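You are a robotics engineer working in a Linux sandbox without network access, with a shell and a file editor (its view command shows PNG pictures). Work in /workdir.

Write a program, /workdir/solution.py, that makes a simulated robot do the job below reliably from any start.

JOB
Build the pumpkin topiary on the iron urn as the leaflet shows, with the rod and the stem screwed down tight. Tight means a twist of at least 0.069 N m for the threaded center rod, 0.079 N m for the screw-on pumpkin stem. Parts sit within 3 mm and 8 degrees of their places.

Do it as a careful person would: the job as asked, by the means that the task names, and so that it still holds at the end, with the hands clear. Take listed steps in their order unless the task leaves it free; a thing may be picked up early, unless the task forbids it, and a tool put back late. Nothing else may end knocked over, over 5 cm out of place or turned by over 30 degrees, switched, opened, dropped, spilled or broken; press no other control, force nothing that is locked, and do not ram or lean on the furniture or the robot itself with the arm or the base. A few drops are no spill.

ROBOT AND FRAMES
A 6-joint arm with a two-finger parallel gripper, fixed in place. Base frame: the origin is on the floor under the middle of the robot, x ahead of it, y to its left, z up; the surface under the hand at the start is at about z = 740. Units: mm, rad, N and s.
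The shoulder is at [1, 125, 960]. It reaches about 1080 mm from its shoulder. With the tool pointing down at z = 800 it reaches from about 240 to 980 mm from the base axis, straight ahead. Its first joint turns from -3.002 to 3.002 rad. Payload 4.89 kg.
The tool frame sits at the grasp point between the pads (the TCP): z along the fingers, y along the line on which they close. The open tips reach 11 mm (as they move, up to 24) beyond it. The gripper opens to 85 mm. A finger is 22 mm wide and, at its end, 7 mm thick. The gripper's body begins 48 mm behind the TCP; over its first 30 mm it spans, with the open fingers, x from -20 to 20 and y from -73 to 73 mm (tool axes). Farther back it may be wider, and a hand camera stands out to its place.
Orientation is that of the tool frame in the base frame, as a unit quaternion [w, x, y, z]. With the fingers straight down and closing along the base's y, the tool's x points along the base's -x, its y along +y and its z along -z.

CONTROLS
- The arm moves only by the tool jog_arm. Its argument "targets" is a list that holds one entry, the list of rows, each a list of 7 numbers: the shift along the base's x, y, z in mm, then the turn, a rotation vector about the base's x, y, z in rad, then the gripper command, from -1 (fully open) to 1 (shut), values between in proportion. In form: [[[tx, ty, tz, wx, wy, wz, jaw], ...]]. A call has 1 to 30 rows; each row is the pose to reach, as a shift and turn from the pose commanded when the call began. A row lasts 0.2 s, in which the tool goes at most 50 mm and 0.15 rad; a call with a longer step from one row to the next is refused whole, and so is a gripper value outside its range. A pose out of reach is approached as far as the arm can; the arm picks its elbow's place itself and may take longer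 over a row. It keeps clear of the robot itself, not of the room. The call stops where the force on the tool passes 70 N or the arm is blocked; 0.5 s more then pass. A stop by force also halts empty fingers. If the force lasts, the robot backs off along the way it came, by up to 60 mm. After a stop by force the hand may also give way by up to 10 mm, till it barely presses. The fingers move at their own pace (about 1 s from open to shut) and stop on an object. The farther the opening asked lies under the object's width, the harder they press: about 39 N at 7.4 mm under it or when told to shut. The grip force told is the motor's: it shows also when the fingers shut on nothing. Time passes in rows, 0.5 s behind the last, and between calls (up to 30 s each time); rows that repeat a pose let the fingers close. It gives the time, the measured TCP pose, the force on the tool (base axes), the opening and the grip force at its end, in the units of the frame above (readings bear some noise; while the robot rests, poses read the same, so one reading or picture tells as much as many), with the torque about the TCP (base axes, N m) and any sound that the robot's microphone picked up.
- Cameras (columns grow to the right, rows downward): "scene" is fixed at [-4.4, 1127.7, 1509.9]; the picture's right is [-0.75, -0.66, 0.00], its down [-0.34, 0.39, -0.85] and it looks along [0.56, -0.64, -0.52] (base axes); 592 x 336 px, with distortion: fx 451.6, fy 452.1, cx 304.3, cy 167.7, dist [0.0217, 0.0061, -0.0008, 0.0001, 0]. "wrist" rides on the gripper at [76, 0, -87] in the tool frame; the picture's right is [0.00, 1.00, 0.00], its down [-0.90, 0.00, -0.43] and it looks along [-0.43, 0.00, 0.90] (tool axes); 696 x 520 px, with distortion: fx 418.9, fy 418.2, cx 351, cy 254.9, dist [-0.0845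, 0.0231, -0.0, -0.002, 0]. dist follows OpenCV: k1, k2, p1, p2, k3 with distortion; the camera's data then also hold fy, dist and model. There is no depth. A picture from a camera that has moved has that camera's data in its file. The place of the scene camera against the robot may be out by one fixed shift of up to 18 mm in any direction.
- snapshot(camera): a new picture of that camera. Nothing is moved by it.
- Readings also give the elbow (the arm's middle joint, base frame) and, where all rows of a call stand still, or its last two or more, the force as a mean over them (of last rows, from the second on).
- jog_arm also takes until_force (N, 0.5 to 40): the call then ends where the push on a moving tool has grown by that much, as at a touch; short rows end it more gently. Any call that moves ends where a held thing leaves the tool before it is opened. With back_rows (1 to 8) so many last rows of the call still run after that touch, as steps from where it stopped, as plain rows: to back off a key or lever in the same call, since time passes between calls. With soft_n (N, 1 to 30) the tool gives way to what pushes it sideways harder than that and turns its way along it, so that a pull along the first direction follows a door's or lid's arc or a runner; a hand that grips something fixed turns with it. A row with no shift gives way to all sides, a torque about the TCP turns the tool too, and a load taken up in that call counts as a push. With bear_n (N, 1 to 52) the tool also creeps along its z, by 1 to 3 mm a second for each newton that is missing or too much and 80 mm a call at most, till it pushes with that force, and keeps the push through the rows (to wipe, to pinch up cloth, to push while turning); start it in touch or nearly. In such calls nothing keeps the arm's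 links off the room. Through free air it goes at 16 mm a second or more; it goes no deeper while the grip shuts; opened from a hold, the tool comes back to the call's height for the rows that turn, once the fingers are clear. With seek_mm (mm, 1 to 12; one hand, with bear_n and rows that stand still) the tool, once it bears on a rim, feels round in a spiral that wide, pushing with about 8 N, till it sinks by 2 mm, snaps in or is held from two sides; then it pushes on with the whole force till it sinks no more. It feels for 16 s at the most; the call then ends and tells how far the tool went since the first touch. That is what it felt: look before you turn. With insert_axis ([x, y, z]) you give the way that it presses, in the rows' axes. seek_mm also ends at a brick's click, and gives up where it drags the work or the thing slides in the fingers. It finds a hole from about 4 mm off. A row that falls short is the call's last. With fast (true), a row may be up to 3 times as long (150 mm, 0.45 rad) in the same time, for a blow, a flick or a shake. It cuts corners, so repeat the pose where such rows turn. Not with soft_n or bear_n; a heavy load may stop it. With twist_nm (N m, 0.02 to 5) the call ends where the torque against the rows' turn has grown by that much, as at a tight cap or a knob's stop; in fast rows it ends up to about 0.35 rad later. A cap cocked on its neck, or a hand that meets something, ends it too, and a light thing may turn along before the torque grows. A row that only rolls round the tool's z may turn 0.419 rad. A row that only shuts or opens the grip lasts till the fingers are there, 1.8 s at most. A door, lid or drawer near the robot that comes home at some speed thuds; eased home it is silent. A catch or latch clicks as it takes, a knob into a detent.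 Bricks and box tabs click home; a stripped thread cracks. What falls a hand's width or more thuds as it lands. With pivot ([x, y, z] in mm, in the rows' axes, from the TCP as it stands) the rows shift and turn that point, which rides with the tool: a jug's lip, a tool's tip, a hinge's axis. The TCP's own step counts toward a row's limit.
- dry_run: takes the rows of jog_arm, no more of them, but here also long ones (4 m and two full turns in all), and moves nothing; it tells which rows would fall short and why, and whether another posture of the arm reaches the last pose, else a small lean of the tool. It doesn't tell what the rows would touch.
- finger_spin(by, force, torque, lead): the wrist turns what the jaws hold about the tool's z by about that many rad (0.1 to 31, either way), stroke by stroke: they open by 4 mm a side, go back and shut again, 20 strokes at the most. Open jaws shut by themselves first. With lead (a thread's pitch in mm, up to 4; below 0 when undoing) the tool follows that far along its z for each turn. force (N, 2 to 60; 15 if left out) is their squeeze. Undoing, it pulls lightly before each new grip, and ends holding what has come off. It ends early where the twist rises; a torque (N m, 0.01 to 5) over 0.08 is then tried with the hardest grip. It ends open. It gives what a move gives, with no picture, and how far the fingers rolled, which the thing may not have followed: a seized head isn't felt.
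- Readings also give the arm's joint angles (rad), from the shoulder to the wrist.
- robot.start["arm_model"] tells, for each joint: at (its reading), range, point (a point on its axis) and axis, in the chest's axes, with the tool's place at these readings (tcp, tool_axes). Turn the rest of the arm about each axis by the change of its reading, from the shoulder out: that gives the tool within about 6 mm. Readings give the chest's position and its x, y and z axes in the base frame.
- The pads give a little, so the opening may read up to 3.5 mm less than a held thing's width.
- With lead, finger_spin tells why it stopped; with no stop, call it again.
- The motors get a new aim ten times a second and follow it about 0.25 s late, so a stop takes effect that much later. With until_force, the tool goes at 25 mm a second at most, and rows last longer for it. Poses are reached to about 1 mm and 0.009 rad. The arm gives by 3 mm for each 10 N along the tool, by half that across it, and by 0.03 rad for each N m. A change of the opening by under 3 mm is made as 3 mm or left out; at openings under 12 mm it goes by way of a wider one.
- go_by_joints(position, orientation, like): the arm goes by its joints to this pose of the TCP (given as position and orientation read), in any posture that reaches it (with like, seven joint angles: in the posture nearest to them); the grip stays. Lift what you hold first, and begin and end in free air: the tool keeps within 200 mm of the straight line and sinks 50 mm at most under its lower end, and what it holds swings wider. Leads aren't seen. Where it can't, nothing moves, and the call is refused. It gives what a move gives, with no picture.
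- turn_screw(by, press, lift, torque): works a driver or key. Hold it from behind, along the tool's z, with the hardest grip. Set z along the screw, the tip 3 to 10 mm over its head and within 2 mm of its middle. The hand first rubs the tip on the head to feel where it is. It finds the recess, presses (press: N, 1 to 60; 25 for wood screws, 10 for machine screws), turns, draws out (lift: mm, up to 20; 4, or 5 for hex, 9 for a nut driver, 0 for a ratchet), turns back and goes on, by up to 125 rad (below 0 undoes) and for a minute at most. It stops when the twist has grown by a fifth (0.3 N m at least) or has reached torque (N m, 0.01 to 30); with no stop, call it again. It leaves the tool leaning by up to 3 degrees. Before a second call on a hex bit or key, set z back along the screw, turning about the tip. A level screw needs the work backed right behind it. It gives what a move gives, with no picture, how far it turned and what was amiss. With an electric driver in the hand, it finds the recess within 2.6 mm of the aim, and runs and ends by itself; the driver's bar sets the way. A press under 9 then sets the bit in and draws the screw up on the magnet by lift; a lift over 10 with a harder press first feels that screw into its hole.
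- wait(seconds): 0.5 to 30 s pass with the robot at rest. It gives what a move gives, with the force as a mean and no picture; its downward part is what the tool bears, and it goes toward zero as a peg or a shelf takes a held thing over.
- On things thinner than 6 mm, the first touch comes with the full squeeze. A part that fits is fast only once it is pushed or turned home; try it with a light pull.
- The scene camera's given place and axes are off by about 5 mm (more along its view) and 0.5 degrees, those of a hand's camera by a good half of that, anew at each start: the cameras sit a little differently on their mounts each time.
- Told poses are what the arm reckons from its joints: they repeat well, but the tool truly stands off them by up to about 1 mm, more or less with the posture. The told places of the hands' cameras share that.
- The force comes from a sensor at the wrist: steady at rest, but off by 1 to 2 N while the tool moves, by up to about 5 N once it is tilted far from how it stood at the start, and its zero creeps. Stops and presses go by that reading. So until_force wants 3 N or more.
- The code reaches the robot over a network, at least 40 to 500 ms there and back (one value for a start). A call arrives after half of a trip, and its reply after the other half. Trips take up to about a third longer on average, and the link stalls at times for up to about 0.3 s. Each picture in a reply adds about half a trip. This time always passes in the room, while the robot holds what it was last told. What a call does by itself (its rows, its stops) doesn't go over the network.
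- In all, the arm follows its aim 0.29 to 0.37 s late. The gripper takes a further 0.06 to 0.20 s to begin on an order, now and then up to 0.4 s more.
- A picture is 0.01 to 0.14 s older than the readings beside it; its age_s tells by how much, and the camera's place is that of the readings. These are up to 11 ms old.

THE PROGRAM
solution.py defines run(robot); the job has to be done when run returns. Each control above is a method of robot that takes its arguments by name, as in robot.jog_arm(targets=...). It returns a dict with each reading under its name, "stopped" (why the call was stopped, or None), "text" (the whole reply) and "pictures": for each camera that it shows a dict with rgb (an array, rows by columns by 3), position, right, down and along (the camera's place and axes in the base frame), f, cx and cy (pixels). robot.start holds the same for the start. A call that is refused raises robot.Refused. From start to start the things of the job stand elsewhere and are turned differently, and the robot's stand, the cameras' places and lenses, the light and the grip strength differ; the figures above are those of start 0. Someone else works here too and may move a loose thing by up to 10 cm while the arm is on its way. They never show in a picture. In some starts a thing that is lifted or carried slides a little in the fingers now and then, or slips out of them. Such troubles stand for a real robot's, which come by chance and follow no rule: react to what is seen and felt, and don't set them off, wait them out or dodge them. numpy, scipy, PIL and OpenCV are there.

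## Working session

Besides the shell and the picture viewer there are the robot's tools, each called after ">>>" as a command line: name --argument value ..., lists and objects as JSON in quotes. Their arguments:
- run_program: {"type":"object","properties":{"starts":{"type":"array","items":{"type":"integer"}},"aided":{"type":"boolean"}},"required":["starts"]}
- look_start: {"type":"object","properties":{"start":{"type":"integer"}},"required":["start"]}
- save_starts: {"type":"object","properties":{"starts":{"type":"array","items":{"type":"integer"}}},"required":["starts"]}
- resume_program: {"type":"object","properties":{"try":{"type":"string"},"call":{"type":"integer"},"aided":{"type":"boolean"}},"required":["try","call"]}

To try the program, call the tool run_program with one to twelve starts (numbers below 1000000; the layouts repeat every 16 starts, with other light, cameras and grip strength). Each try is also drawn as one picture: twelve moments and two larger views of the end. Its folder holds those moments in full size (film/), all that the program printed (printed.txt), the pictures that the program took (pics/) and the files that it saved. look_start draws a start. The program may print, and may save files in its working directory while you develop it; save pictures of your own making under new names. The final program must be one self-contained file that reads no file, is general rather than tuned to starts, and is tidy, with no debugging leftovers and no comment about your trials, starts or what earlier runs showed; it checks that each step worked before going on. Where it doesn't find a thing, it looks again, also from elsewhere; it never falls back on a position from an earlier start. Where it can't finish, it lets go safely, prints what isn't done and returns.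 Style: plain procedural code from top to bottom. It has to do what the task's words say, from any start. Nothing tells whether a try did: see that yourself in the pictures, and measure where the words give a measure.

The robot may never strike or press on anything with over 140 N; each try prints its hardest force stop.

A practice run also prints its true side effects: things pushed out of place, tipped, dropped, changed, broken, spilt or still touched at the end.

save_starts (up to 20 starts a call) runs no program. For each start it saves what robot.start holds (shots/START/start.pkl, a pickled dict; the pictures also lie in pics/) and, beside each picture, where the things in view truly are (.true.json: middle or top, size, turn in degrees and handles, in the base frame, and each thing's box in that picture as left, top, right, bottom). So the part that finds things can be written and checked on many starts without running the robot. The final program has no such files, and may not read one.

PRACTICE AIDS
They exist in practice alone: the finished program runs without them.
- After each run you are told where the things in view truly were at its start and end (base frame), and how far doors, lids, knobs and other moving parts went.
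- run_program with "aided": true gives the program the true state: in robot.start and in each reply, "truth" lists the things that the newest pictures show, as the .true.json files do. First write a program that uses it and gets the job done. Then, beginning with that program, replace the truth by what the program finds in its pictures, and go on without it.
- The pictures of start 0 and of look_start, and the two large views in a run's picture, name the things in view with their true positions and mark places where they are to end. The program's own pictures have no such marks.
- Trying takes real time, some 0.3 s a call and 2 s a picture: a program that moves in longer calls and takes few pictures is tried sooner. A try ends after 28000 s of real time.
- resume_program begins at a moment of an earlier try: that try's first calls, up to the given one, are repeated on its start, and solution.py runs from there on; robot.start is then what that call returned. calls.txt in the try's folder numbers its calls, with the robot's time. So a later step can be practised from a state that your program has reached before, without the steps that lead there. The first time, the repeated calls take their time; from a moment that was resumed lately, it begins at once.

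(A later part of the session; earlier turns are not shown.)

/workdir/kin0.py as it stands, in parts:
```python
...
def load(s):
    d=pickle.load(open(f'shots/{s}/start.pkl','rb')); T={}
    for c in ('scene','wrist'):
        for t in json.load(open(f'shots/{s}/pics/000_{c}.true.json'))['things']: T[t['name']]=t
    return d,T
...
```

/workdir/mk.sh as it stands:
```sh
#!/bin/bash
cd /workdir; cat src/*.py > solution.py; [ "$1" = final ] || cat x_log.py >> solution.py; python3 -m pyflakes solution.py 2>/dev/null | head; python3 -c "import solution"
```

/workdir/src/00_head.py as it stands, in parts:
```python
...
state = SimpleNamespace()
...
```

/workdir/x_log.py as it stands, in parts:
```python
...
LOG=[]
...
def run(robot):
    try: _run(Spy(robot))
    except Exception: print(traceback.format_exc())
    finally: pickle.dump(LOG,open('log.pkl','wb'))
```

>>> run_program --starts '[0,1,2,3,5,6,7,8]' --aided true

```text
start 0: the program ran to its end; ended at 758 s after 318 calls; force stops 0; side effects: none; picture: runs/019_start0/film.png
truly, at the start (base frame, mm): cast iron urn middle [655.0, 389.0, 780.0], turned 179.0 degrees; large orange stacking pumpkin middle [715.0, 553.0, 762.0], turned -163.0 degrees; green leaf collar middle [711.0, 74.0, 744.0], turned -53.0 degrees; medium white stacking pumpkin middle [854.0, 77.0, 759.0], turned 33.0 degrees; red leaf collar middle [816.0, 498.0, 744.0], turned -83.0 degrees; small blue stacking pumpkin middle [687.0, 664.0, 756.0], turned -15.0 degrees; threaded center rod middle [739.0, 191.0, 815.0], turned -96.0 degrees; screw-on pumpkin stem middle [563.0, 254.0, 750.0], turned -100.0 degrees
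truly, at the end (base frame, mm): cast iron urn middle [653.0, 389.0, 780.0], turned 176.0 degrees; large orange stacking pumpkin middle [654.0, 389.0, 834.0], turned -154.0 degrees; green leaf collar middle [653.0, 389.0, 860.0], turned -79.0 degrees; medium white stacking pumpkin middle [652.0, 389.0, 884.0], turned -93.0 degrees; red leaf collar middle [654.0, 389.0, 907.0], turned -52.0 degrees; small blue stacking pumpkin middle [653.0, 390.0, 928.0], turned -71.0 degrees; screw-on pumpkin stem middle [653.0, 389.0, 960.0], turned -86.0 degrees; rod holder middle [739.0, 191.0, 757.0], turned -96.0 degrees
]), ([ 0.66,  0.  , -0.75]), 'err [-0.27 -0.52 -0.2 ] tilt 1')
  [182] t423 check_hold ((0.0), ([-1.2 , -0.17, -0.46]), ([ 0.66,  0.  , -0.75]), 'err [-0.26 -0.62 -0.24] tilt 1')
  [183] t424 carry_over ('red', 'h140 t41')
      [186] t432 stopped in row 8: TOUCH [656.6, 386.1, 928.6] F [0.3, -0.9, 0.3] T 0.01
     foot over seat [ 0.22 -0.04  0.26]
  [189] t436 find_urn ((0.5), ([653.01, 388.77, 740.  ]), 'err [ 0.01 -0.23  0.  ] tilt 0')
  [189] t436 mount ('red', (38.19222592066238), '==========')
  [198] t456 take ('blue', True, 'h-15 t41', 42.5, (([-12.21,  -0.  ,  23.89]), ([ 0.65,  0.  , -0.76])))
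  [200] t459 check_hold ((1.2), ([ 1.16,  0.05, -0.26]), ([ 0.64,  0.  , -0.77]), 'err [0.09 0.61 0.28] tilt 0')
  [200] t459 find_urn ((1.5), ([652.8 , 390.25, 740.  ]), 'err [-0.2   1.25  0.  ] tilt 0')
  [202] t464 check_hold ((0.2), ([ 0.93,  0.05, -0.23]), ([ 0.64,  0.  , -0.77]), 'err [-0.62  0.67  0.3 ] tilt 1')
  [203] t466 carry_over ('blue', 'h-70 t40')
      [206] t473 stopped in row 8: TOUCH [650.5, 396.3, 938.0] F [-3.4, -1.4, 1.7] T 0.3
     foot over seat [-0.08 -0.2   0.64]
  [209] t477 find_urn ((0.8), ([653.12, 389.55, 740.  ]), 'err [0.12 0.55 0.  ] tilt 0')
  [209] t477 mount ('blue', (38.19222592066238), '==========')
  [217] t493 take ('stem', True, 'h-37 t-42', 17.0, (([-14.85,   0.  ,  33.66]), ([ 0.83, -0.  , -0.56])))
  [220] t501 check_hold ((1.6), ([-1.58,  0.08,  0.08]), ([ 0.83,  0.01, -0.56]), 'err [ 0.32 -0.77 -0.92] tilt 1')
  [220] t501 find_urn (0.0, ([653.12, 389.55, 740.  ]), 'err [0.12 0.55 0.  ] tilt 0')
  [223] t508 check_hold ((0.2), ([-1.5 ,  0.04,  0.25]), ([ 0.82,  0.  , -0.57]), 'err [ 0.03 -0.23 -0.64] tilt 0')
  [224] t509 carry_over ('stem', 'h110 t55')
      [226] t514 stopped in row 12: TOUCH [659.5, 371.1, 982.4] F [2.9, -1.8, -0.4] T 0.23
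      [227] t516 stopped in row 5: TOUCH [659.4, 371.1, 982.5] F [2.8, -1.9, -0.6] T 0.19
     foot over seat [-0.01 -0.79  5.53]
  [231] t523 choose_stroke [  5.   0. 325.]
  [235] t535 find_urn ((0.8), ([652.51, 389.05, 740.  ]), 'err [-0.49  0.05  0.  ] tilt 0')
      [287] t721 stopped in row 12: the torque grew by the amount asked [653.0, 389.2, 981.7] F [1.0, -1.7, -0.3] T -0.04
  [301] t736 creep ((34.93), 0.01, [0.02, 0.07, 0.06, 0.07, 0.06, 0.07, 0.07, 0.08, 0.1, 0.09, 0.08, 0.11, 0.09, 0.11])
  [315] t753 creep ((37.85), 0.01, [0.11, 0.1, 0.09, 0.11, 0.13, 0.11, 0.13, 0.16, 0.12, 0.12, 0.16, 0.16])
  [317] t756 mount ('stem', (38.33412264673757), '==========')

start 1: the program ran to its end; ended at 54 s after 33 calls; force stops 0; side effects: none; picture: runs/019_start1/film.png
truly, at the start (base frame, mm): cast iron urn middle [624.0, 531.0, 780.0], turned 105.0 degrees; large orange stacking pumpkin middle [817.0, 699.0, 762.0], turned -25.0 degrees; green leaf collar middle [774.0, 480.0, 744.0], turned 58.0 degrees; medium white stacking pumpkin middle [809.0, 269.0, 759.0], turned -163.0 degrees; red leaf collar middle [565.0, 308.0, 744.0], turned -50.0 degrees; small blue stacking pumpkin middle [759.0, 578.0, 756.0], turned -75.0 degrees; threaded center rod middle [720.0, 287.0, 815.0], turned -71.0 degrees; screw-on pumpkin stem middle [648.0, 437.0, 750.0], turned -147.0 degrees
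truly, at the end (base frame, mm): cast iron urn middle [624.0, 531.0, 780.0], turned 105.0 degrees; large orange stacking pumpkin middle [817.0, 699.0, 762.0], turned -25.0 degrees; green leaf collar middle [774.0, 480.0, 744.0], turned 58.0 degrees; medium white stacking pumpkin middle [809.0, 269.0, 759.0], turned -163.0 degrees; red leaf collar middle [565.0, 308.0, 744.0], turned -50.0 degrees; small blue stacking pumpkin middle [759.0, 578.0, 756.0], turned -75.0 degrees; threaded center rod middle [720.0, 287.0, 815.0], turned -71.0 degrees; screw-on pumpkin stem middle [648.0, 437.0, 750.0], turned -147.0 degrees
  [1] search raised Setback('no clear way for the arm')
  [1] survey raised Setback('no clear way for the arm')
setback: no clear way for the arm
  [5] search raised Setback('no clear way for the arm')
  [5] survey raised Setback('no clear way for the arm')
setback: no clear way for the arm
  [9] search raised Setback('no clear way for the arm')
  [9] survey raised Setback('no clear way for the arm')
setback: no clear way for the arm
  [13] search raised Setback('no clear way for the arm')
  [13] survey raised Setback('no clear way for the arm')
setback: no clear way for the arm
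  [17] search raised Setback('no clear way for the arm')
  [17] survey raised Setback('no clear way for the arm')
setback: no clear way for the arm
  [21] search raised Setback('no clear way for the arm')
  [21] survey raised Setback('no clear way for the arm')
setback: no clear way for the arm
  [25] search raised Setback('no clear way for the arm')
  [25] survey raised Setback('no clear way for the arm')
setback: no clear way for the arm
  [29] search raised Setback('no clear way for the arm')
  [29] survey raised Setback('no clear way for the arm')
setback: no clear way for the arm
not done: center rod, orange pumpkin, green collar, white pumpkin, red collar, blue pumpkin, stem

start 2: the program ran to its end; ended at 310 s after 134 calls; force stops 0; side effects: none; picture: runs/019_start2/film.png
truly, at the start (base frame, mm): cast iron urn middle [719.0, -323.0, 780.0], turned 177.0 degrees; large orange stacking pumpkin middle [922.0, -162.0, 762.0], turned 139.0 degrees; green leaf collar middle [494.0, -523.0, 744.0], turned 52.0 degrees; medium white stacking pumpkin middle [668.0, -624.0, 759.0], turned 42.0 degrees; red leaf collar middle [575.0, -260.0, 744.0], turned -127.0 degrees; small blue stacking pumpkin middle [658.0, -185.0, 756.0], turned -99.0 degrees; threaded center rod middle [673.0, -466.0, 815.0], turned -136.0 degrees; screw-on pumpkin stem middle [509.0, -400.0, 750.0], turned 0.0 degrees
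truly, at the end (base frame, mm): cast iron urn middle [719.0, -322.0, 780.0], turned 175.0 degrees; large orange stacking pumpkin middle [922.0, -162.0, 762.0], turned 139.0 degrees; green leaf collar middle [494.0, -523.0, 744.0], turned 52.0 degrees; medium white stacking pumpkin middle [668.0, -624.0, 759.0], turned 42.0 degrees; red leaf collar middle [575.0, -260.0, 744.0], turned -127.0 degrees; small blue stacking pumpkin middle [658.0, -185.0, 756.0], turned -99.0 degrees; threaded center rod middle [719.0, -322.0, 882.0], turned -142.0 degrees; screw-on pumpkin stem middle [509.0, -400.0, 750.0], turned 0.0 degrees
1.22, -388.34,  740.  ]), ([ 0.76, -0.65,  0.  ]))}
  [20] t33 calibrate (([   0.16,  -31.69, -114.43,    0.04,    0.09,    0.15]), ([ 719.08, -322.33,  740.  ]), 'err [0.08 0.67 0.  ] tilt 0')
  [27] t46 take ('rod', True, 'h155 t0', 12.0, (([ -0.58,   0.  , 114.9 ]), ([ 0., -0., -1.])))
  [29] t48 check_hold ((0.2), ([0.  , 0.04, 0.23]), ([ 0.01,  0.  , -1.  ]), 'err [ 0.11 -0.01 -0.13] tilt 1')
  [29] t48 find_urn ((0.5), ([ 719.52, -322.59,  740.  ]), 'err [0.52 0.41 0.  ] tilt 0')
  [31] t50 check_hold ((0.3), ([0.23, 0.05, 0.09]), ([ 0.01,  0.  , -1.  ]), 'err [ 0.1  -0.19 -0.29] tilt 0')
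  [32] t52 carry_over ('rod', 'h165 t0')
      [34] t56 stopped in row 8: TOUCH [719.7, -322.9, 932.9] F [-1.3, 1.8, 0.6] T 0.0
      [35] t57 stopped in row 4: TOUCH [720.0, -323.1, 932.9] F [0.2, 0.3, 0.1] T 0.0
     foot over seat [-0.22 -0.66  5.81]
  [39] t64 choose_stroke [310.   0. 330.]
  [42] t71 find_urn ((0.8), ([ 718.86, -322.05,  740.  ]), 'err [-0.14  0.95  0.  ] tilt 0')
      [94] t248 stopped in row 11: the torque grew by the amount asked [718.7, -321.6, 927.0] F [-0.3, 0.1, 0.7] T -0.08
  [99] t253 creep ((35.46), 0.0, [0.07, 0.1, 0.11, 0.12, 0.12])
  [101] t256 mount ('rod', (37.96163464520552), '==========')
  [102] take raised Setback('no clear way for the arm')
  [102] mount raised Setback('no clear way for the arm')
setback: no clear way for the arm
  [106] take raised Setback('no clear way for the arm')
  [106] mount raised Setback('no clear way for the arm')
setback: no clear way for the arm
  [110] take raised Setback('no clear way for the arm')
  [110] mount raised Setback('no clear way for the arm')
setback: no clear way for the arm
  [114] take raised Setback('no clear way for the arm')
  [114] mount raised Setback('no clear way for the arm')
setback: no clear way for the arm
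  [118] take raised Setback('no clear way for the arm')
  [118] mount raised Setback('no clear way for the arm')
setback: no clear way for the arm
  [122] take raised Setback('no clear way for the arm')
  [122] mount raised Setback('no clear way for the arm')
setback: no clear way for the arm
  [126] take raised Setback('no clear way for the arm')
  [126] mount raised Setback('no clear way for the arm')
setback: no clear way for the arm
  [130] take raised Setback('no clear way for the arm')
  [130] mount raised Setback('no clear way for the arm')
setback: no clear way for the arm
not done: orange pumpkin, green collar, white pumpkin, red collar, blue pumpkin, stem

start 3: the program ran to its end; ended at 718 s after 312 calls; force stops 0; side effects: none; picture: runs/019_start3/film.png
truly, at the start (base frame, mm): cast iron urn middle [511.0, 432.0, 780.0], turned -122.0 degrees; large orange stacking pumpkin middle [622.0, 570.0, 762.0], turned -142.0 degrees; green leaf collar middle [637.0, 172.0, 744.0], turned 16.0 degrees; medium white stacking pumpkin middle [548.0, 270.0, 759.0], turned -80.0 degrees; red leaf collar middle [833.0, 620.0, 744.0], turned 35.0 degrees; small blue stacking pumpkin middle [673.0, 387.0, 756.0], turned -108.0 degrees; threaded center rod middle [689.0, 266.0, 815.0], turned -97.0 degrees; screw-on pumpkin stem middle [531.0, 165.0, 750.0], turned -61.0 degrees; rod holder middle [689.0, 266.0, 757.0], turned -97.0 degrees; topiary leaflet middle [925.0, 275.0, 873.0], turned -97.0 degrees
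truly, at the end (base frame, mm): cast iron urn middle [459.0, 484.0, 780.0], turned -124.0 degrees; large orange stacking pumpkin middle [459.0, 484.0, 834.0], turned -117.0 degrees; green leaf collar middle [459.0, 484.0, 860.0], turned -19.0 degrees; medium white stacking pumpkin middle [458.0, 484.0, 884.0], turned -120.0 degrees; red leaf collar middle [458.0, 484.0, 907.0], turned 139.0 degrees; small blue stacking pumpkin middle [458.0, 483.0, 928.0], turned -92.0 degrees; screw-on pumpkin stem middle [459.0, 484.0, 960.0], turned 96.0 degrees
0.  , -0.77]), 'err [ 0.02 -0.76 -0.06] tilt 1')
  [198] t435 find_urn ((1.3), ([458.93, 483.77, 740.  ]), 'err [ 0.93 -0.23  0.  ] tilt 0')
  [200] t440 check_hold ((0.4), ([-0.42, -0.37,  0.31]), ([ 0.64,  0.  , -0.77]), 'err [-0.6  -0.62 -1.03] tilt 1')
  [201] t442 carry_over ('blue', 'h160 t40')
      [204] t449 stopped in row 9: TOUCH [463.6, 482.3, 938.2] F [-1.2, -0.9, 0.3] T -0.04
     foot over seat [-0.26  0.07 -0.22]
  [207] t452 find_urn ((1.2), ([457.82, 483.41, 740.  ]), 'err [-0.18 -0.59  0.  ] tilt 0')
  [207] t452 mount ('blue', (37.94240613689526), '==========')
  [214] t466 take ('stem', True, 'h175 t46', 16.7, (([13.78,  0.  , 34.72]), ([-0.79, -0.  , -0.62])))
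      [215] t468 stopped in row 3: the held thing left the tool [551.8, 197.2, 846.8] F [-1.6, -0.4, -0.2] T -0.05
  [215] carry_over raised Setback('stopped on the way (stopped in row 3: the held thing left the tool; the commanded pose is now the measured one)')
  [215] mount raised Setback('stopped on the way (stopped in row 3: the held thing left the tool; the commanded pose is now the measured one)')
setback: stopped on the way (stopped in row 3: the held thing left the tool; the commanded pose is now the measured one)
  [221] t476 search (['stem'], ([503.07, 180.68, 740.  ]))
  [228] t488 take ('stem', True, 'h175 t50', 17.6, (([-21.06,  -0.  ,  28.34]), ([ 0.77,  0.  , -0.64])))
  [230] t491 check_hold ((1.8), ([-1.37, -0.39,  1.07]), ([ 0.77,  0.  , -0.64]), 'err [ 0.2  -0.62 -1.99] tilt 1')
  [230] t491 find_urn (0.0, ([457.82, 483.41, 740.  ]), 'err [-0.18 -0.59  0.  ] tilt 0')
  [233] t497 check_hold ((1.5), ([-0.23, -0.31,  0.09]), ([ 0.77,  0.  , -0.64]), 'err [-0.44 -1.25 -0.82] tilt 0')
  [235] t498 check_hold ((0.2), ([-0.03, -0.34,  0.02]), ([ 0.77,  0.  , -0.64]), 'err [ 0.49 -0.77 -0.46] tilt 0')
  [236] t500 carry_over ('stem', 'h140 t50')
      [238] t504 stopped in row 9: TOUCH [464.4, 478.3, 984.6] F [-0.7, -0.6, 0.5] T -0.14
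      [239] t506 stopped in row 5: TOUCH [464.4, 478.3, 984.6] F [-0.8, -0.9, 0.1] T -0.12
     foot over seat [0.05 0.14 6.15]
  [243] t512 choose_stroke [ 25.   0. 330.]
  [247] t524 find_urn ((0.9), ([458.52, 482.83, 740.  ]), 'err [ 0.52 -1.17  0.  ] tilt 0')
      [299] t703 stopped in row 11: the torque grew by the amount asked [459.2, 483.9, 982.3] F [0.4, 1.3, 0.5] T -0.05
  [309] t713 creep ((35.47), 0.0, [0.09, 0.09, 0.1, 0.1, 0.11, 0.09, 0.1, 0.11, 0.14, 0.14])
  [311] t716 mount ('stem', (38.231250622024326), '==========')

start 5: the program ran to its end; ended at 729 s after 326 calls; force stops 0; side effects: none; picture: runs/019_start5/film.png
truly, at the start (base frame, mm): cast iron urn middle [823.0, 343.0, 780.0], turned 171.0 degrees; large orange stacking pumpkin middle [714.0, 529.0, 762.0], turned -99.0 degrees; green leaf collar middle [701.0, 362.0, 744.0], turned -170.0 degrees; medium white stacking pumpkin middle [711.0, 65.0, 759.0], turned -41.0 degrees; red leaf collar middle [638.0, 199.0, 744.0], turned -96.0 degrees; small blue stacking pumpkin middle [728.0, 270.0, 756.0], turned -98.0 degrees; threaded center rod middle [868.0, 174.0, 815.0], turned -91.0 degrees; screw-on pumpkin stem middle [942.0, 240.0, 750.0], turned -77.0 degrees
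truly, at the end (base frame, mm): cast iron urn middle [823.0, 343.0, 780.0], turned 170.0 degrees; large orange stacking pumpkin middle [823.0, 342.0, 834.0], turned -120.0 degrees; green leaf collar middle [822.0, 343.0, 860.0], turned -176.0 degrees; medium white stacking pumpkin middle [823.0, 342.0, 884.0], turned 28.0 degrees; red leaf collar middle [823.0, 342.0, 907.0], turned -48.0 degrees; small blue stacking pumpkin middle [823.0, 343.0, 928.0], turned -85.0 degrees; screw-on pumpkin stem middle [823.0, 343.0, 960.0], turned -166.0 degrees; topiary leaflet middle [1085.0, 335.0, 873.0], turned -91.0 degrees; rod holder middle [868.0, 174.0, 757.0], turned -91.0 degrees
   [191] t419 stopped in row 10: TOUCH [818.0, 344.4, 927.6] F [0.6, -1.4, -2.3] T 0.09
     foot over seat [ 0.3  -0.08 -0.73]
  [194] t422 find_urn ((0.7), ([823.13, 342.75, 740.  ]), 'err [ 0.13 -0.25  0.  ] tilt 0')
  [194] t422 mount ('red', (38.594715116233424), '==========')
  [201] t435 take ('blue', True, 'h-25 t41', 42.0, (([-11.79,  -0.  ,  23.65]), ([ 0.65, -0.  , -0.76])))
  [203] t437 check_hold ((0.8), ([0.55, 0.23, 0.54]), ([ 0.64, -0.  , -0.77]), 'err [ 0.36 -0.32 -0.58] tilt 0')
  [203] t437 find_urn ((1.0), ([822.15, 342.8 , 740.  ]), 'err [-0.85 -0.2   0.  ] tilt 0')
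  [205] t442 check_hold ((0.2), ([0.39, 0.24, 0.4 ]), ([ 0.65, -0.  , -0.76]), 'err [ 0.39 -0.66 -0.52] tilt 1')
  [206] t443 carry_over ('blue', 'h-10 t40')
      [209] t451 stopped in row 8: TOUCH [816.1, 343.5, 937.4] F [4.4, -2.1, -3.7] T 0.1
     foot over seat [ 0.54 -0.71 -0.35]
  [212] t454 find_urn ((1.1), ([823.28, 342.74, 740.  ]), 'err [ 0.28 -0.26  0.  ] tilt 0')
  [212] t454 mount ('blue', (38.594715116233424), '==========')
  [221] t476 take ('stem', True, 'h45 t46', 16.8, (([13.65, -0.  , 35.08]), ([-0.79,  0.  , -0.62])))
  [224] t484 check_hold ((1.3), ([ 0.48,  0.27, -1.22]), ([-0.79, -0.  , -0.62]), 'err [-1.35 -1.02 -0.09] tilt 0')
  [224] t484 find_urn ((0.2), ([823.11, 342.85, 740.  ]), 'err [ 0.11 -0.15  0.  ] tilt 0')
  [227] t490 check_hold ((0.1), ([ 0.41,  0.18, -1.23]), ([-0.79,  0.  , -0.62]), 'err [-0.76 -2.03 -0.13] tilt 0')
  [228] t491 carry_over ('stem', 'h-115 t-52')
      [230] t495 stopped in row 10: TOUCH [815.2, 325.8, 982.4] F [-3.1, -2.6, -0.7] T 0.05
      [233] t502 stopped in row 11: TOUCH [814.8, 324.9, 982.6] F [1.9, 0.7, 0.4] T 0.04
      [234] t504 stopped in row 6: TOUCH [814.7, 324.5, 982.7] F [-0.3, -0.5, 0.1] T -0.05
     foot over seat [-1.81 -2.2   6.79]
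  [238] t511 choose_stroke [  0.   0. 330.]
  [241] t518 find_urn ((0.8), ([822.36, 343.2 , 740.  ]), 'err [-0.64  0.2   0.  ] tilt 0')
      [260] t584 stopped in row 15: the torque grew by the amount asked [823.0, 343.9, 985.6] F [0.6, -0.6, 0.8] T 0.0
  [274] t597 creep ((12.43), -0.02, [0.0, 0.01, 0.02, 0.02, 0.02, 0.04, 0.03, 0.02, 0.01, 0.02, 0.03, 0.0, 0.04, 0.05])
      [309] t712 stopped in row 11: the torque grew by the amount asked [823.7, 343.2, 981.4] F [1.0, 0.3, 0.6] T -0.07
  [323] t725 creep ((35.47), 0.01, [0.09, 0.1, 0.09, 0.11, 0.11, 0.12, 0.15, 0.13, 0.12, 0.11, 0.12, 0.12, 0.14, 0.13])
  [325] t728 mount ('stem', (38.37480993241721), '==========')

start 6: the program ran to its end; ended at 839 s after 385 calls; force stops 0; side effects: none; picture: runs/019_start6/film.png
truly, at the start (base frame, mm): cast iron urn middle [731.0, 350.0, 780.0], turned -70.0 degrees; large orange stacking pumpkin middle [838.0, 493.0, 762.0], turned -175.0 degrees; green leaf collar middle [802.0, -8.0, 744.0], turned 21.0 degrees; medium white stacking pumpkin middle [617.0, 219.0, 759.0], turned 131.0 degrees; red leaf collar middle [743.0, 499.0, 744.0], turned -34.0 degrees; small blue stacking pumpkin middle [653.0, 472.0, 756.0], turned 163.0 degrees; threaded center rod middle [713.0, 92.0, 815.0], turned -111.0 degrees; screw-on pumpkin stem middle [853.0, 320.0, 750.0], turned 21.0 degrees; rod holder middle [713.0, 92.0, 757.0], turned -111.0 degrees
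truly, at the end (base frame, mm): cast iron urn middle [731.0, 350.0, 780.0], turned -70.0 degrees; large orange stacking pumpkin middle [730.0, 349.0, 834.0], turned -92.0 degrees; green leaf collar middle [731.0, 349.0, 860.0], turned 66.0 degrees; medium white stacking pumpkin middle [731.0, 349.0, 884.0], turned 108.0 degrees; red leaf collar middle [731.0, 350.0, 907.0], turned -39.0 degrees; small blue stacking pumpkin middle [730.0, 350.0, 928.0], turned 171.0 degrees; screw-on pumpkin stem middle [731.0, 350.0, 960.0], turned -79.0 degrees; topiary leaflet middle [995.0, 268.0, 873.0], turned -90.0 degrees
551 check_hold ((0.2), ([-0.38, -0.13,  1.15]), ([ 0.64, -0.  , -0.77]), 'err [ 0.68 -0.64 -1.04] tilt 1')
  [262] t553 carry_over ('blue', 'h-65 t40')
      [265] t560 stopped in row 10: TOUCH [728.2, 355.2, 937.9] F [0.4, -0.1, 0.6] T -0.07
     foot over seat [ 0.08 -0.1  -1.04]
  [268] t563 find_urn ((0.6), ([731.01, 349.36, 740.  ]), 'err [ 0.01 -0.64  0.  ] tilt 0')
  [268] t563 mount ('blue', (38.19761635363161), '==========')
  [276] t578 take ('stem', True, 'h-159 t0', 17.6, (([26.75, -0.  , 14.43]), ([-0.99,  0.  ,  0.14])))
      [279] t587 stopped in row 13: TOUCH [812.4, 212.3, 766.8] F [0.0, -0.1, 1.1] T -0.02
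     foot over seat [  62.58 -118.13 -191.75]
  [281] t590 put_down h135 t-0
  [288] t602 take ('stem', True, 'h135 t46', 16.8, (([13.25,  0.  , 34.6 ]), ([-0.79, -0.  , -0.62])))
      [289] t603 stopped in row 3: the held thing left the tool [816.7, 211.1, 847.5] F [-0.5, -1.5, -1.1] T -0.13
  [289] carry_over raised Setback('stopped on the way (stopped in row 3: the held thing left the tool; the commanded pose is now the measured one)')
  [289] mount raised Setback('stopped on the way (stopped in row 3: the held thing left the tool; the commanded pose is now the measured one)')
setback: stopped on the way (stopped in row 3: the held thing left the tool; the commanded pose is now the measured one)
  [295] t611 search (['stem'], ([813.91, 214.54, 740.  ]))
  [302] t623 take ('stem', True, 'h132 t46', 17.2, (([13.23,  0.  , 34.38]), ([-0.79, -0.  , -0.61])))
  [305] t629 check_hold ((0.7), ([ 0.5 ,  0.15, -0.47]), ([-0.79, -0.01, -0.62]), 'err [ 1.64 -1.37  0.  ] tilt 1')
  [305] t629 find_urn ((0.2), ([730.9, 349.5, 740. ]), 'err [-0.1 -0.5  0. ] tilt 0')
  [308] t635 check_hold ((0.5), ([0.3 , 0.19, 0.04]), ([-0.79, -0.  , -0.61]), 'err [ 1.14 -0.56 -0.75] tilt 0')
  [309] t636 carry_over ('stem', 'h-60 t-52')
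      [311] t641 stopped in row 10: TOUCH [741.0, 332.7, 981.3] F [-0.6, -0.7, -0.6] T -0.04
      [312] t642 stopped in row 4: TOUCH [740.9, 333.1, 981.5] F [-0.7, -0.3, 0.1] T -0.06
     foot over seat [-0.22 -0.59  5.56]
  [316] t649 choose_stroke [  0.   0. 325.]
  [319] t655 find_urn ((0.2), ([730.67, 349.4 , 740.  ]), 'err [-0.33 -0.6   0.  ] tilt 0')
      [372] t826 stopped in row 5: the torque grew by the amount asked [731.5, 349.4, 982.2] F [-0.2, 0.4, 0.5] T -0.11
  [382] t835 creep ((34.95), -0.02, [0.08, 0.07, 0.08, 0.1, 0.1, 0.1, 0.1, 0.1, 0.12, 0.14])
  [384] t838 mount ('stem', (38.49438921346527), '==========')

start 7: the program ran to its end; ended at 363 s after 181 calls; force stops 0; side effects: none; picture: runs/019_start7/film.png
truly, at the start (base frame, mm): cast iron urn middle [647.0, 196.0, 780.0], turned -159.0 degrees; large orange stacking pumpkin middle [811.0, 337.0, 762.0], turned -76.0 degrees; green leaf collar middle [640.0, 379.0, 744.0], turned 10.0 degrees; medium white stacking pumpkin middle [819.0, 573.0, 759.0], turned -123.0 degrees; red leaf collar middle [866.0, 433.0, 744.0], turned -138.0 degrees; small blue stacking pumpkin middle [710.0, 596.0, 756.0], turned 115.0 degrees; threaded center rod middle [803.0, 190.0, 815.0], turned -83.0 degrees; screw-on pumpkin stem middle [897.0, 349.0, 750.0], turned 22.0 degrees; rod holder middle [803.0, 190.0, 757.0], turned -83.0 degrees
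truly, at the end (base frame, mm): cast iron urn middle [647.0, 196.0, 780.0], turned -159.0 degrees; large orange stacking pumpkin middle [760.0, 310.0, 762.0], turned -63.0 degrees; green leaf collar middle [640.0, 379.0, 744.0], turned 10.0 degrees; medium white stacking pumpkin middle [819.0, 573.0, 759.0], turned -123.0 degrees; red leaf collar middle [866.0, 433.0, 744.0], turned -138.0 degrees; small blue stacking pumpkin middle [710.0, 596.0, 756.0], turned 115.0 degrees; threaded center rod middle [647.0, 196.0, 882.0], turned -104.0 degrees; screw-on pumpkin stem middle [897.0, 349.0, 750.0], turned 22.0 degrees; rod holder middle [805.0, 189.0, 757.0], turned -83.0 degrees; topiary leaflet middle [1103.0, 307.0, 873.0], turned -87.0 degrees
57
      [129] t286 stopped in row 11: TOUCH [762.6, 305.4, 774.3] F [0.1, 0.5, 1.4] T 0.11
  [129] take raised Setback('the hand met something on its way down to the orange pumpkin')
  [129] mount raised Setback('the hand met something on its way down to the orange pumpkin')
setback: the hand met something on its way down to the orange pumpkin
      [137] t298 stopped in row 11: TOUCH [762.4, 305.1, 774.0] F [0.0, 0.1, 1.5] T 0.08
  [137] take raised Setback('the hand met something on its way down to the orange pumpkin')
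  [137] mount raised Setback('the hand met something on its way down to the orange pumpkin')
setback: the hand met something on its way down to the orange pumpkin
      [145] t309 stopped in row 11: TOUCH [761.5, 305.3, 774.0] F [-0.1, 0.4, 1.2] T 0.06
  [145] take raised Setback('the hand met something on its way down to the orange pumpkin')
  [145] mount raised Setback('the hand met something on its way down to the orange pumpkin')
setback: the hand met something on its way down to the orange pumpkin
      [153] t321 stopped in row 11: TOUCH [762.3, 304.9, 773.7] F [0.3, 0.6, 1.3] T 0.15
  [153] take raised Setback('the hand met something on its way down to the orange pumpkin')
  [153] mount raised Setback('the hand met something on its way down to the orange pumpkin')
setback: the hand met something on its way down to the orange pumpkin
      [161] t333 stopped in row 11: TOUCH [762.7, 305.6, 773.4] F [-0.4, 0.8, 0.9] T 0.06
  [161] take raised Setback('the hand met something on its way down to the orange pumpkin')
  [161] mount raised Setback('the hand met something on its way down to the orange pumpkin')
setback: the hand met something on its way down to the orange pumpkin
      [169] t345 stopped in row 12: TOUCH [762.0, 305.1, 773.3] F [0.3, 0.7, 1.5] T 0.15
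  [169] take raised Setback('the hand met something on its way down to the orange pumpkin')
  [169] mount raised Setback('the hand met something on its way down to the orange pumpkin')
setback: the hand met something on its way down to the orange pumpkin
      [177] t356 stopped in row 11: TOUCH [761.8, 304.8, 774.1] F [-0.1, 0.3, 1.3] T 0.08
  [177] take raised Setback('the hand met something on its way down to the orange pumpkin')
  [177] mount raised Setback('the hand met something on its way down to the orange pumpkin')
setback: the hand met something on its way down to the orange pumpkin
not done: orange pumpkin, green collar, white pumpkin, red collar, blue pumpkin, stem

start 8: the program ran to its end; ended at 861 s after 377 calls; force stops 0; side effects: none; picture: runs/019_start8/film.png
truly, at the start (base frame, mm): cast iron urn middle [541.0, 303.0, 780.0], turned -65.0 degrees; large orange stacking pumpkin middle [857.0, 665.0, 762.0], turned 163.0 degrees; green leaf collar middle [491.0, 181.0, 744.0], turned 110.0 degrees; medium white stacking pumpkin middle [706.0, 130.0, 759.0], turned -18.0 degrees; red leaf collar middle [748.0, 607.0, 744.0], turned 128.0 degrees; small blue stacking pumpkin middle [566.0, 428.0, 756.0], turned 65.0 degrees; threaded center rod middle [800.0, 388.0, 815.0], turned -101.0 degrees; screw-on pumpkin stem middle [800.0, 238.0, 750.0], turned 94.0 degrees; rod holder middle [800.0, 388.0, 757.0], turned -101.0 degrees
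truly, at the end (base frame, mm): cast iron urn middle [541.0, 304.0, 780.0], turned -68.0 degrees; large orange stacking pumpkin middle [541.0, 304.0, 834.0], turned -108.0 degrees; green leaf collar middle [541.0, 303.0, 860.0], turned 84.0 degrees; medium white stacking pumpkin middle [541.0, 303.0, 884.0], turned -3.0 degrees; red leaf collar middle [541.0, 304.0, 907.0], turned -151.0 degrees; small blue stacking pumpkin middle [541.0, 304.0, 928.0], turned 45.0 degrees; screw-on pumpkin stem middle [541.0, 304.0, 960.0], turned -59.0 degrees
the hand met something on its way down to the stem')
setback: the hand met something on its way down to the stem
      [256] t564 stopped in row 12: TOUCH [798.5, 255.1, 769.7] F [-1.8, 1.0, 1.7] T 0.22
  [256] take raised Setback('the hand met something on its way down to the stem')
  [256] mount raised Setback('the hand met something on its way down to the stem')
setback: the hand met something on its way down to the stem
      [264] t577 stopped in row 12: TOUCH [798.5, 255.1, 769.5] F [-1.3, 2.0, 1.7] T 0.16
  [264] take raised Setback('the hand met something on its way down to the stem')
  [264] mount raised Setback('the hand met something on its way down to the stem')
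setback: the hand met something on its way down to the stem
      [272] t590 stopped in row 12: TOUCH [799.3, 255.4, 769.4] F [-1.4, 1.0, 2.0] T 0.18
  [272] take raised Setback('the hand met something on its way down to the stem')
  [272] mount raised Setback('the hand met something on its way down to the stem')
setback: the hand met something on its way down to the stem
      [280] t603 stopped in row 12: TOUCH [798.7, 255.2, 771.2] F [-0.9, 1.1, 1.0] T 0.14
  [280] take raised Setback('the hand met something on its way down to the stem')
  [280] mount raised Setback('the hand met something on its way down to the stem')
setback: the hand met something on its way down to the stem
  [290] t620 take ('stem', True, 'h95 t-42', 16.8, (([-15.02,  -0.  ,  34.88]), ([ 0.84,  0.  , -0.55])))
  [293] t625 check_hold ((1.3), ([0.27, 0.01, 1.29]), ([ 0.83,  0.01, -0.56]), 'err [-0.28  0.44 -1.51] tilt 0')
  [293] t625 find_urn (0.0, ([541.06, 304.11, 740.  ]), 'err [0.06 0.11 0.  ] tilt 0')
  [296] t632 check_hold ((0.6), ([ 0.59, -0.05,  0.77]), ([ 0.83,  0.  , -0.56]), 'err [-0.01 -0.16 -0.81] tilt 1')
  [297] t633 carry_over ('stem', 'h155 t56')
      [299] t638 stopped in row 12: TOUCH [560.9, 294.6, 981.0] F [0.1, -1.3, 3.0] T -0.05
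      [300] t640 stopped in row 3: TOUCH [560.7, 294.8, 981.1] F [0.2, -1.4, 2.8] T -0.09
     foot over seat [0.02 0.09 5.44]
  [304] t646 choose_stroke [  5.   0. 330.]
  [308] t657 find_urn ((0.2), ([541.16, 303.92, 740.  ]), 'err [ 0.16 -0.08  0.  ] tilt 0')
      [360] t842 stopped in row 10: the torque grew by the amount asked [541.0, 303.5, 982.0] F [-1.2, -0.7, 0.0] T -0.04
  [374] t856 creep ((35.46), 0.01, [0.05, 0.05, 0.07, 0.06, 0.09, 0.06, 0.08, 0.08, 0.08, 0.09, 0.1, 0.12, 0.11, 0.11])
  [376] t860 mount ('stem', (38.120393856304794), '==========')
```

```bash
cd /workdir; python3 - <<'E'
s=open('x_log.py').read()
s=s.replace("LOG=[]\n","""LOG=[]
TRACE=[]
_print=print
def print(*a):
    t=' '.join(map(str,a)); TRACE.append(t)
    if not t.startswith(' '): _print(('[%d] '%state.robot.n+t)[:130] if 'Traceback' not in t else t)
""")
s=s.replace("finally: pickle.dump(LOG,open('log.pkl','wb'))","finally: pickle.dump(LOG,open('log.pkl','wb')); open('trace.txt','w').write('\\n'.join(TRACE)+'\\n')")
open('x_log.py','w').write(s)
E
grep -n -v -E "check_hold|find_urn|foot over|carry_over \(" runs/019_start7/printed.txt | cut -c1-220 | head -50; echo; grep -n -v -E "check_hold|find_urn|foot over|carry_over \(" runs/019_start8/printed.txt | cut -c1-220 | head -80
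```

```text
1:  [6] t11 search (['urn', 'holder', 'rod', 'stem', 'orange', 'green', 'white', 'red', 'blue'], ([802.2 , 380.83, 740.  ]))
2:  [6] t11 survey {'urn': [650.0, 196.0, 740.0], 'holder': [805.0, 193.0, 740.0], 'orange': [815.0, 337.0, 740.0], 'green': [642.0, 379.0, 740.0], 'white': [823.0, 575.0, 740.0], 'red': [870.0, 434.0, 740.0], 'blue': [7
3:  [20] t32 calibrate (([  -2.37,  -30.55, -105.23,   -0.52,   -0.1 ,    0.27]), ([647.24, 196.61, 740.  ]), 'err [0.24 0.61 0.  ] tilt 0')
4:  [27] t44 take ('rod', True, 'h-150 t0', 11.9, (([ -0.9,  -0. , 115. ]), ([ 0.01, -0.  , -1.  ])))
9:      [34] t53 stopped in row 8: TOUCH [647.5, 196.5, 933.2] F [-2.5, -3.3, 0.8] T 0.02
10:      [35] t55 stopped in row 4: TOUCH [647.6, 196.5, 933.2] F [-0.1, 0.3, -0.2] T 0.04
12:  [39] t61 choose_stroke [350.   0. 330.]
14:      [94] t236 stopped in row 9: the torque grew by the amount asked [647.2, 197.2, 928.4] F [-0.2, -0.6, 0.4] T -0.01
15:  [107] t247 creep ((35.47), 0.01, [0.07, 0.07, 0.03, 0.07, 0.1, 0.1, 0.06, 0.09, 0.1, 0.14, 0.11, 0.14, 0.16])
16:  [109] t250 mount ('rod', (38.13913591465334), '==========')
17:  [117] t266 take ('orange', True, 'h90 t57', 56.8, (([-19.78,  -0.  ,  19.39]), ([ 0.83, -0.  , -0.55])))
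18:  [117] carry_over raised Setback('no clear way for the arm')
19:  [117] mount raised Setback('no clear way for the arm')
20:setback: no clear way for the arm
21:      [122] t276 stopped in row 8: TOUCH [761.2, 305.1, 773.5] F [0.1, 0.2, 0.9] T 0.08
23:  [124] t279 put_down h105 t57
24:      [129] t286 stopped in row 11: TOUCH [762.6, 305.4, 774.3] F [0.1, 0.5, 1.4] T 0.11
25:  [129] take raised Setback('the hand met something on its way down to the orange pumpkin')
26:  [129] mount raised Setback('the hand met something on its way down to the orange pumpkin')
27:setback: the hand met something on its way down to the orange pumpkin
28:      [137] t298 stopped in row 11: TOUCH [762.4, 305.1, 774.0] F [0.0, 0.1, 1.5] T 0.08
29:  [137] take raised Setback('the hand met something on its way down to the orange pumpkin')
30:  [137] mount raised Setback('the hand met something on its way down to the orange pumpkin')
31:setback: the hand met something on its way down to the orange pumpkin
32:      [145] t309 stopped in row 11: TOUCH [761.5, 305.3, 774.0] F [-0.1, 0.4, 1.2] T 0.06
33:  [145] take raised Setback('the hand met something on its way down to the orange pumpkin')
34:  [145] mount raised Setback('the hand met something on its way down to the orange pumpkin')
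35:setback: the hand met something on its way down to the orange pumpkin
36:      [153] t321 stopped in row 11: TOUCH [762.3, 304.9, 773.7] F [0.3, 0.6, 1.3] T 0.15
37:  [153] take raised Setback('the hand met something on its way down to the orange pumpkin')
38:  [153] mount raised Setback('the hand met something on its way down to the orange pumpkin')
39:setback: the hand met something on its way down to the orange pumpkin
40:      [161] t333 stopped in row 11: TOUCH [762.7, 305.6, 773.4] F [-0.4, 0.8, 0.9] T 0.06
41:  [161] take raised Setback('the hand met something on its way down to the orange pumpkin')
42:  [161] mount raised Setback('the hand met something on its way down to the orange pumpkin')
43:setback: the hand met something on its way down to the orange pumpkin
44:      [169] t345 stopped in row 12: TOUCH [762.0, 305.1, 773.3] F [0.3, 0.7, 1.5] T 0.15
45:  [169] take raised Setback('the hand met something on its way down to the orange pumpkin')
46:  [169] mount raised Setback('the hand met something on its way down to the orange pumpkin')
47:setback: the hand met something on its way down to the orange pumpkin
48:      [177] t356 stopped in row 11: TOUCH [761.8, 304.8, 774.1] F [-0.1, 0.3, 1.3] T 0.08
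49:  [177] take raised Setback('the hand met something on its way down to the orange pumpkin')
50:  [177] mount raised Setback('the hand met something on its way down to the orange pumpkin')
51:setback: the hand met something on its way down to the orange pumpkin
52:not done: orange pumpkin, green collar, white pumpkin, red collar, blue pumpkin, stem

1:  [6] t10 search (['urn', 'holder', 'rod', 'stem', 'orange', 'green', 'white', 'red', 'blue'], ([703.  , 365.67, 740.  ]))
2:  [6] t10 survey {'urn': [543.0, 301.0, 740.0], 'holder': [799.0, 387.0, 740.0], 'rod': [799.0, 387.0, 745.0], 'green': [493.0, 180.0, 740.0], 'white': [707.0, 130.0, 740.0], 'blue': [567.0, 427.0, 740.0], 'stem': [801
3:  [20] t35 calibrate (([  -0.68,  -33.04, -109.75,   -0.08,    0.32,    0.08]), ([541.86, 302.93, 740.  ]), 'err [ 0.86 -0.07  0.  ] tilt 0')
4:  [27] t49 take ('rod', True, 'h-140 t0', 12.0, (([  0.47,   0.  , 115.8 ]), ([-0., -0., -1.])))
9:      [34] t60 stopped in row 9: TOUCH [542.0, 302.5, 934.1] F [0.1, -0.6, 0.6] T 0.01
10:      [35] t61 stopped in row 4: TOUCH [542.2, 302.5, 934.3] F [0.3, -0.8, 0.0] T -0.01
12:  [39] t68 choose_stroke [  5.   0. 330.]
14:      [94] t260 stopped in row 12: the torque grew by the amount asked [541.4, 303.7, 924.2] F [-3.2, -1.5, 0.3] T -0.08
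15:  [104] t271 creep ((35.45), 0.01, [0.1, 0.09, 0.09, 0.09, 0.11, 0.12, 0.14, 0.12, 0.13, 0.15])
16:  [106] t274 mount ('rod', (38.1682875125304), '==========')
17:  [114] t290 take ('orange', True, 'h75 t57', 57.6, (([-18.11,  -0.  ,  18.44]), ([ 0.84,  0.  , -0.54])))
22:      [124] t315 stopped in row 10: TOUCH [546.6, 302.1, 837.1] F [-1.4, 1.6, 4.1] T 0.0
25:  [127] t319 mount ('orange', (38.1682875125304), '==========')
26:  [134] t332 take ('green', True, 'h150 t41', 57.6, (([-12.43,   0.  ,  20.61]), ([ 0.66, -0.  , -0.75])))
31:      [142] t351 stopped in row 10: TOUCH [543.2, 301.0, 879.8] F [0.3, -0.8, 2.0] T 0.03
34:  [145] t354 mount ('green', (38.1682875125304), '==========')
35:  [152] t367 take ('white', True, 'h130 t41', 49.2, (([-12.55,   0.  ,  21.82]), ([ 0.66,  0.  , -0.75])))
40:      [160] t386 stopped in row 10: TOUCH [545.6, 300.8, 889.9] F [0.3, -1.1, 2.7] T -0.02
43:  [163] t389 mount ('white', (38.1682875125304), '==========')
44:  [170] t404 take ('red', True, 'h95 t41', 51.1, (([-12.86,  -0.  ,  21.96]), ([ 0.66,  0.  , -0.75])))
50:      [180] t423 stopped in row 6: TOUCH [546.4, 303.0, 933.1] F [-0.7, -0.4, 1.8] T 0.06
53:  [183] t426 mount ('red', (38.1682875125304), '==========')
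54:  [190] t439 take ('blue', True, 'h175 t41', 42.0, (([-12.45,   0.  ,  23.5 ]), ([ 0.66, -0.  , -0.75])))
59:      [196] t451 stopped in row 14: TOUCH [547.4, 303.5, 964.7] F [0.0, -0.4, 2.0] T 0.05
60:  [197] mount raised Setback('the blue pumpkin did not go onto the rod')
61:setback: the blue pumpkin did not go onto the rod
62:      [202] t465 stopped in row 13: TOUCH [675.4, 307.7, 766.3] F [0.8, -0.6, 2.3] T 0.01
64:  [204] t468 put_down h150 t40
65:  [211] t479 take ('blue', True, 'h150 t41', 42.0, (([-12.51,  -0.  ,  24.29]), ([ 0.66,  0.  , -0.75])))
70:      [217] t491 stopped in row 14: TOUCH [546.5, 301.9, 965.0] F [-0.2, -0.2, 1.7] T 0.02
71:  [218] mount raised Setback('the blue pumpkin did not go onto the rod')
72:setback: the blue pumpkin did not go onto the rod
73:      [223] t505 stopped in row 13: TOUCH [674.2, 306.3, 767.0] F [1.5, -1.4, 2.5] T -0.01
75:  [225] t508 put_down h135 t40
76:  [232] t520 take ('blue', True, 'h135 t41', 42.0, (([-12.46,   0.  ,  22.98]), ([ 0.66, -0.  , -0.75])))
81:      [240] t536 stopped in row 8: TOUCH [546.2, 300.9, 937.9] F [-1.5, 1.5, 4.0] T -0.03
84:  [243] t539 mount ('blue', (38.1682875125304), '==========')
85:      [248] t550 stopped in row 12: TOUCH [799.0, 255.2, 770.0] F [-1.3, 1.3, 1.7] T 0.17
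86:  [248] take raised Setback('the hand met something on its way down to the stem')
87:  [248] mount raised Setback('the hand met something on its way down to the stem')
88:setback: the hand met something on its way down to the stem
89:      [256] t564 stopped in row 12: TOUCH [798.5, 255.1, 769.7] F [-1.8, 1.0, 1.7] T 0.22
90:  [256] take raised Setback('the hand met something on its way down to the stem')
91:  [256] mount raised Setback('the hand met something on its way down to the stem')
92:setback: the hand met something on its way down to the stem
93:      [264] t577 stopped in row 12: TOUCH [798.5, 255.1, 769.5] F [-1.3, 2.0, 1.7] T 0.16
94:  [264] take raised Setback('the hand met something on its way down to the stem')
95:  [264] mount raised Setback('the hand met something on its way down to the stem')
96:setback: the hand met something on its way down to the stem
97:      [272] t590 stopped in row 12: TOUCH [799.3, 255.4, 769.4] F [-1.4, 1.0, 2.0] T 0.18
98:  [272] take raised Setback('the hand met something on its way down to the stem')
99:  [272] mount raised Setback('the hand met something on its way down to the stem')
100:setback: the hand met something on its way down to the stem
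101:      [280] t603 stopped in row 12: TOUCH [798.7, 255.2, 771.2] F [-0.9, 1.1, 1.0] T 0.14
102:  [280] take raised Setback('the hand met something on its way down to the stem')
103:  [280] mount raised Setback('the hand met something on its way down to the stem')
104:setback: the hand met something on its way down to the stem
105:  [290] t620 take ('stem', True, 'h95 t-42', 16.8, (([-15.02,  -0.  ,  34.88]), ([ 0.84,  0.  , -0.55])))
110:      [299] t638 stopped in row 12: TOUCH [560.9, 294.6, 981.0] F [0.1, -1.3, 3.0] T -0.05
111:      [300] t640 stopped in row 3: TOUCH [560.7, 294.8, 981.1] F [0.2, -1.4, 2.8] T -0.09
113:  [304] t646 choose_stroke [  5.   0. 330.]
115:      [360] t842 stopped in row 10: the torque grew by the amount asked [541.0, 303.5, 982.0] F [-1.2, -0.7, 0.0] T -0.04
116:  [374] t856 creep ((35.46), 0.01, [0.05, 0.05, 0.07, 0.06, 0.09, 0.06, 0.08, 0.08, 0.08, 0.09, 0.1, 0.12, 0.11, 0.11])
117:  [376] t860 mount ('stem', (38.120393856304794), '==========')
```

```bash
cd /workdir && cat > t_twist.py <<'E'
import pickle,numpy as np,sys,re
from scipy.spatial.transform import Rotation as Ro
def y(e,k):
    for t in e['truth'] or []:
        if k in t['name']: return t['yaw']
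for d in sys.argv[1:]:
    L=pickle.load(open(d+'/log.pkl','rb'))
    print(d)
    for i,e in enumerate(L):
        if 'torque grew' in (e.get('stopped') or ''):
            out=[]
            for f in L[i-1:i+32]:
                if 'orientation' not in f: continue
                w,x,yy,z=f['orientation']; R=Ro.from_quat([x,yy,z,w]).as_matrix()
                k='threaded' if f['position'][2]<960 else 'stem'
                out.append((round(np.degrees(np.arctan2(R[1,1],R[0,1]))),y(f,k),y(f,'cast'),f['ft_torque'][2]))
                if f['opening']>22: break
            o=np.array(out,float); o[:,:3]=(o[:,:3]-o[0,:3]+180)%360-180
            print(' ',k,e['n'],'Fgrip',e['finger_force'],'open',e['opening']); 
            for c,nm in enumerate(['hand','part','urn']): print('    ',nm.ljust(5),' '.join('%4.0f'%v for v in o[:,c]))
            print('     T    ',' '.join('%4.0f'%(v*100) for v in o[:,3]))
E
python3 t_twist.py runs/019_start{0,2,3,5,6,7,8} runs/018_start4
```

```text
runs/019_start0
  threaded 98 Fgrip 38.8 open 11.8
     hand     0  -80  -82  -84  -86  -89  -91  -93  -96  -98 -100 -103 -105 -105
     part     0  -79  -80  -82  -85  -86  -88  -89  -91  -93  -95  -95  -95  -95
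     urn      0    0    0    0    0    0    0    0    0    0    0    0    0    0
     T        1   -7    7    8   10   10   11   13   11   13   11   16   18    1
  stem 287 Fgrip 38.9 open 17.0
     hand     0  -54  -56  -58  -61  -63  -65  -68  -70  -72  -74  -77  -79  -81  -84  -86  -86
     part     0  -54  -56  -59  -61  -63  -65  -68  -70  -72  -75  -76  -79  -81  -83  -85  -85
     urn      0    0    0    0    0    0    0    0    0    0    0    0    0    0    0    0    0
     T       -1   -4    2    7    6    7    6    7    7    8   10    9    8   11    9   11    1
runs/019_start2
  threaded 94 Fgrip 39.5 open 12.0
     hand     0  -51  -53  -56  -57  -60  -62  -62
     part     0  -51  -53  -55  -57  -60  -62  -62
     urn      0    0    0    0    0    0    0    0
     T        2   -8    7   10   11   12   12    1
runs/019_start3
  threaded 100 Fgrip 35.8 open 12.1
     hand     0  -47  -49  -52  -54  -56  -58  -61  -61
     part     0  -47  -49  -52  -54  -56  -58  -61  -61
     urn      0    0    0    0    0    0    0    0    0
     T        1   -8    9   10    9   10   12   12    0
  stem 299 Fgrip 36.0 open 17.3
     hand     0  -53  -55  -57  -59  -62  -64  -66  -69  -71  -73  -75  -75
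     part     0  -54  -56  -58  -60  -63  -65  -67  -69  -72  -74  -76  -76
     urn      0    0    0    0    0    0    0    0    0    0    0    0    0
     T        3   -5    9    9   10   10   11    9   10   11   14   14    3
runs/019_start5
  threaded 92 Fgrip 26.0 open 12.0
     hand     0  -49  -51  -53  -55  -58  -60  -62  -65  -65
     part     0  -47  -49  -51  -52  -53  -55  -56  -57  -57
     urn      0    0    0    0    0    0    0    0    0    0
     T        3   -9   10    9   12    8    9   12   12    3
  stem 260 Fgrip 25.1 open 17.6
     hand     0 -105 -107 -109 -111 -114 -116 -118 -120 -123 -125 -127 -129 -132 -134 -137 -137
     part     0 -104 -106 -109 -111 -113 -116 -118 -120 -122 -125 -127 -129 -132 -134 -136 -136
     urn      0    0    0    0    0    0    0    0    0    0    0    0    0    0    0    0    0
     T       -2    0    0    1    2    2    2    4    3    2    1    2    3    0    4    5    2
  stem 309 Fgrip 25.7 open 17.6
     hand     0  -52  -54  -56  -59  -61  -63  -66  -68  -70  -72  -75  -77  -79  -82  -84  -84
     part     0  -53  -54  -57  -59  -61  -63  -65  -68  -69  -70  -72  -74  -75  -78  -80  -80
     urn      0    0    0    0    0    0    0    0    0    0    0    0    0    0    0    0    0
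     T        3   -7    9   10    9   11   11   12   15   13   12   11   12   12   14   13    1
runs/019_start6
  threaded 101 Fgrip 30.7 open 12.0
     hand     0  -81  -83  -85  -88  -89  -92  -94  -96  -99 -101 -103 -106 -108 -108
     part     0  -81  -82  -84  -87  -89  -91  -92  -92  -93  -95  -97  -98  -98  -98
     urn      0    0    0    0    0    0    0    0    0    0    0    0    0    0    0
     T        0   -8    6    7    8   10   11   10   10    8   12   11   13   14   -3
  stem 372 Fgrip 31.1 open 17.6
     hand     0  -19  -20  -23  -25  -27  -30  -32  -34  -37  -39  -41  -41
     part     0  -18  -20  -22  -24  -26  -29  -31  -33  -35  -37  -39  -39
     urn      0    0    0    0    0    0    0    0    0    0    0    0    0
     T        5  -11    8    7    8   10   10   10   10   10   12   14   -1
runs/019_start7
  threaded 94 Fgrip 29.3 open 11.9
     hand     0  -41  -43  -46  -48  -50  -52  -55  -57  -59  -62  -64  -66  -68  -71  -71
     part     0  -40  -42  -44  -45  -46  -49  -49  -51  -52  -54  -55  -56  -58  -60  -60
     urn      0    0    0    0    0    0    0    0    0    0    0    0    0    0    0    0
     T        2   -1    7    7    3    7   10   10    6    9   10   14   11   14   16    3
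runs/019_start8
  threaded 94 Fgrip 41.3 open 12.0
     hand     0  -52  -54  -56  -58  -60  -63  -65  -67  -69  -72  -74  -74
     part     0  -50  -52  -52  -53  -55  -57  -59  -60  -62  -64  -66  -66
     urn      0   -1   -1   -1   -1   -1   -1   -1   -1   -1   -1   -1   -1
     T        5   -8   10    9    9    9   11   12   14   12   13   15    2
  stem 360 Fgrip 42.0 open 17.6
     hand     0  -40  -42  -44  -46  -49  -51  -53  -55  -58  -60  -62  -65  -67  -69  -71  -72
     part     0  -40  -42  -44  -46  -49  -51  -53  -55  -58  -60  -62  -65  -67  -69  -71  -72
     urn      0    0    0    0    0    0    0    0    0    0    0    0    0    0    0    0    0
     T        1   -4    5    5    7    6    9    6    8    8    8    9   10   12   11   11    0
runs/018_start4
  threaded 111 Fgrip 44.6 open 11.5
     hand     0  -47  -49  -51  -54  -56  -56
     part     0  -47  -48  -51  -53  -55  -55
     urn      0    0    0    0    0    0    0
     T        4   -8   10   12   13   15    2
  stem 287 Fgrip 44.5 open 17.0
     hand     0  -60  -61  -63  -66  -68  -70  -73  -75  -77  -79  -81  -84  -86  -89  -91  -91
     part     0  -60  -62  -64  -67  -69  -71  -73  -76  -78  -80  -82  -85  -87  -89  -92  -92
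     urn      0    0    0    0    0    0    0    0    0    0    0    0    0    0    0    0    0
     T        4   -5   10   10   11   11   11   12   13   14   14   13   15   14   16   16    1
```

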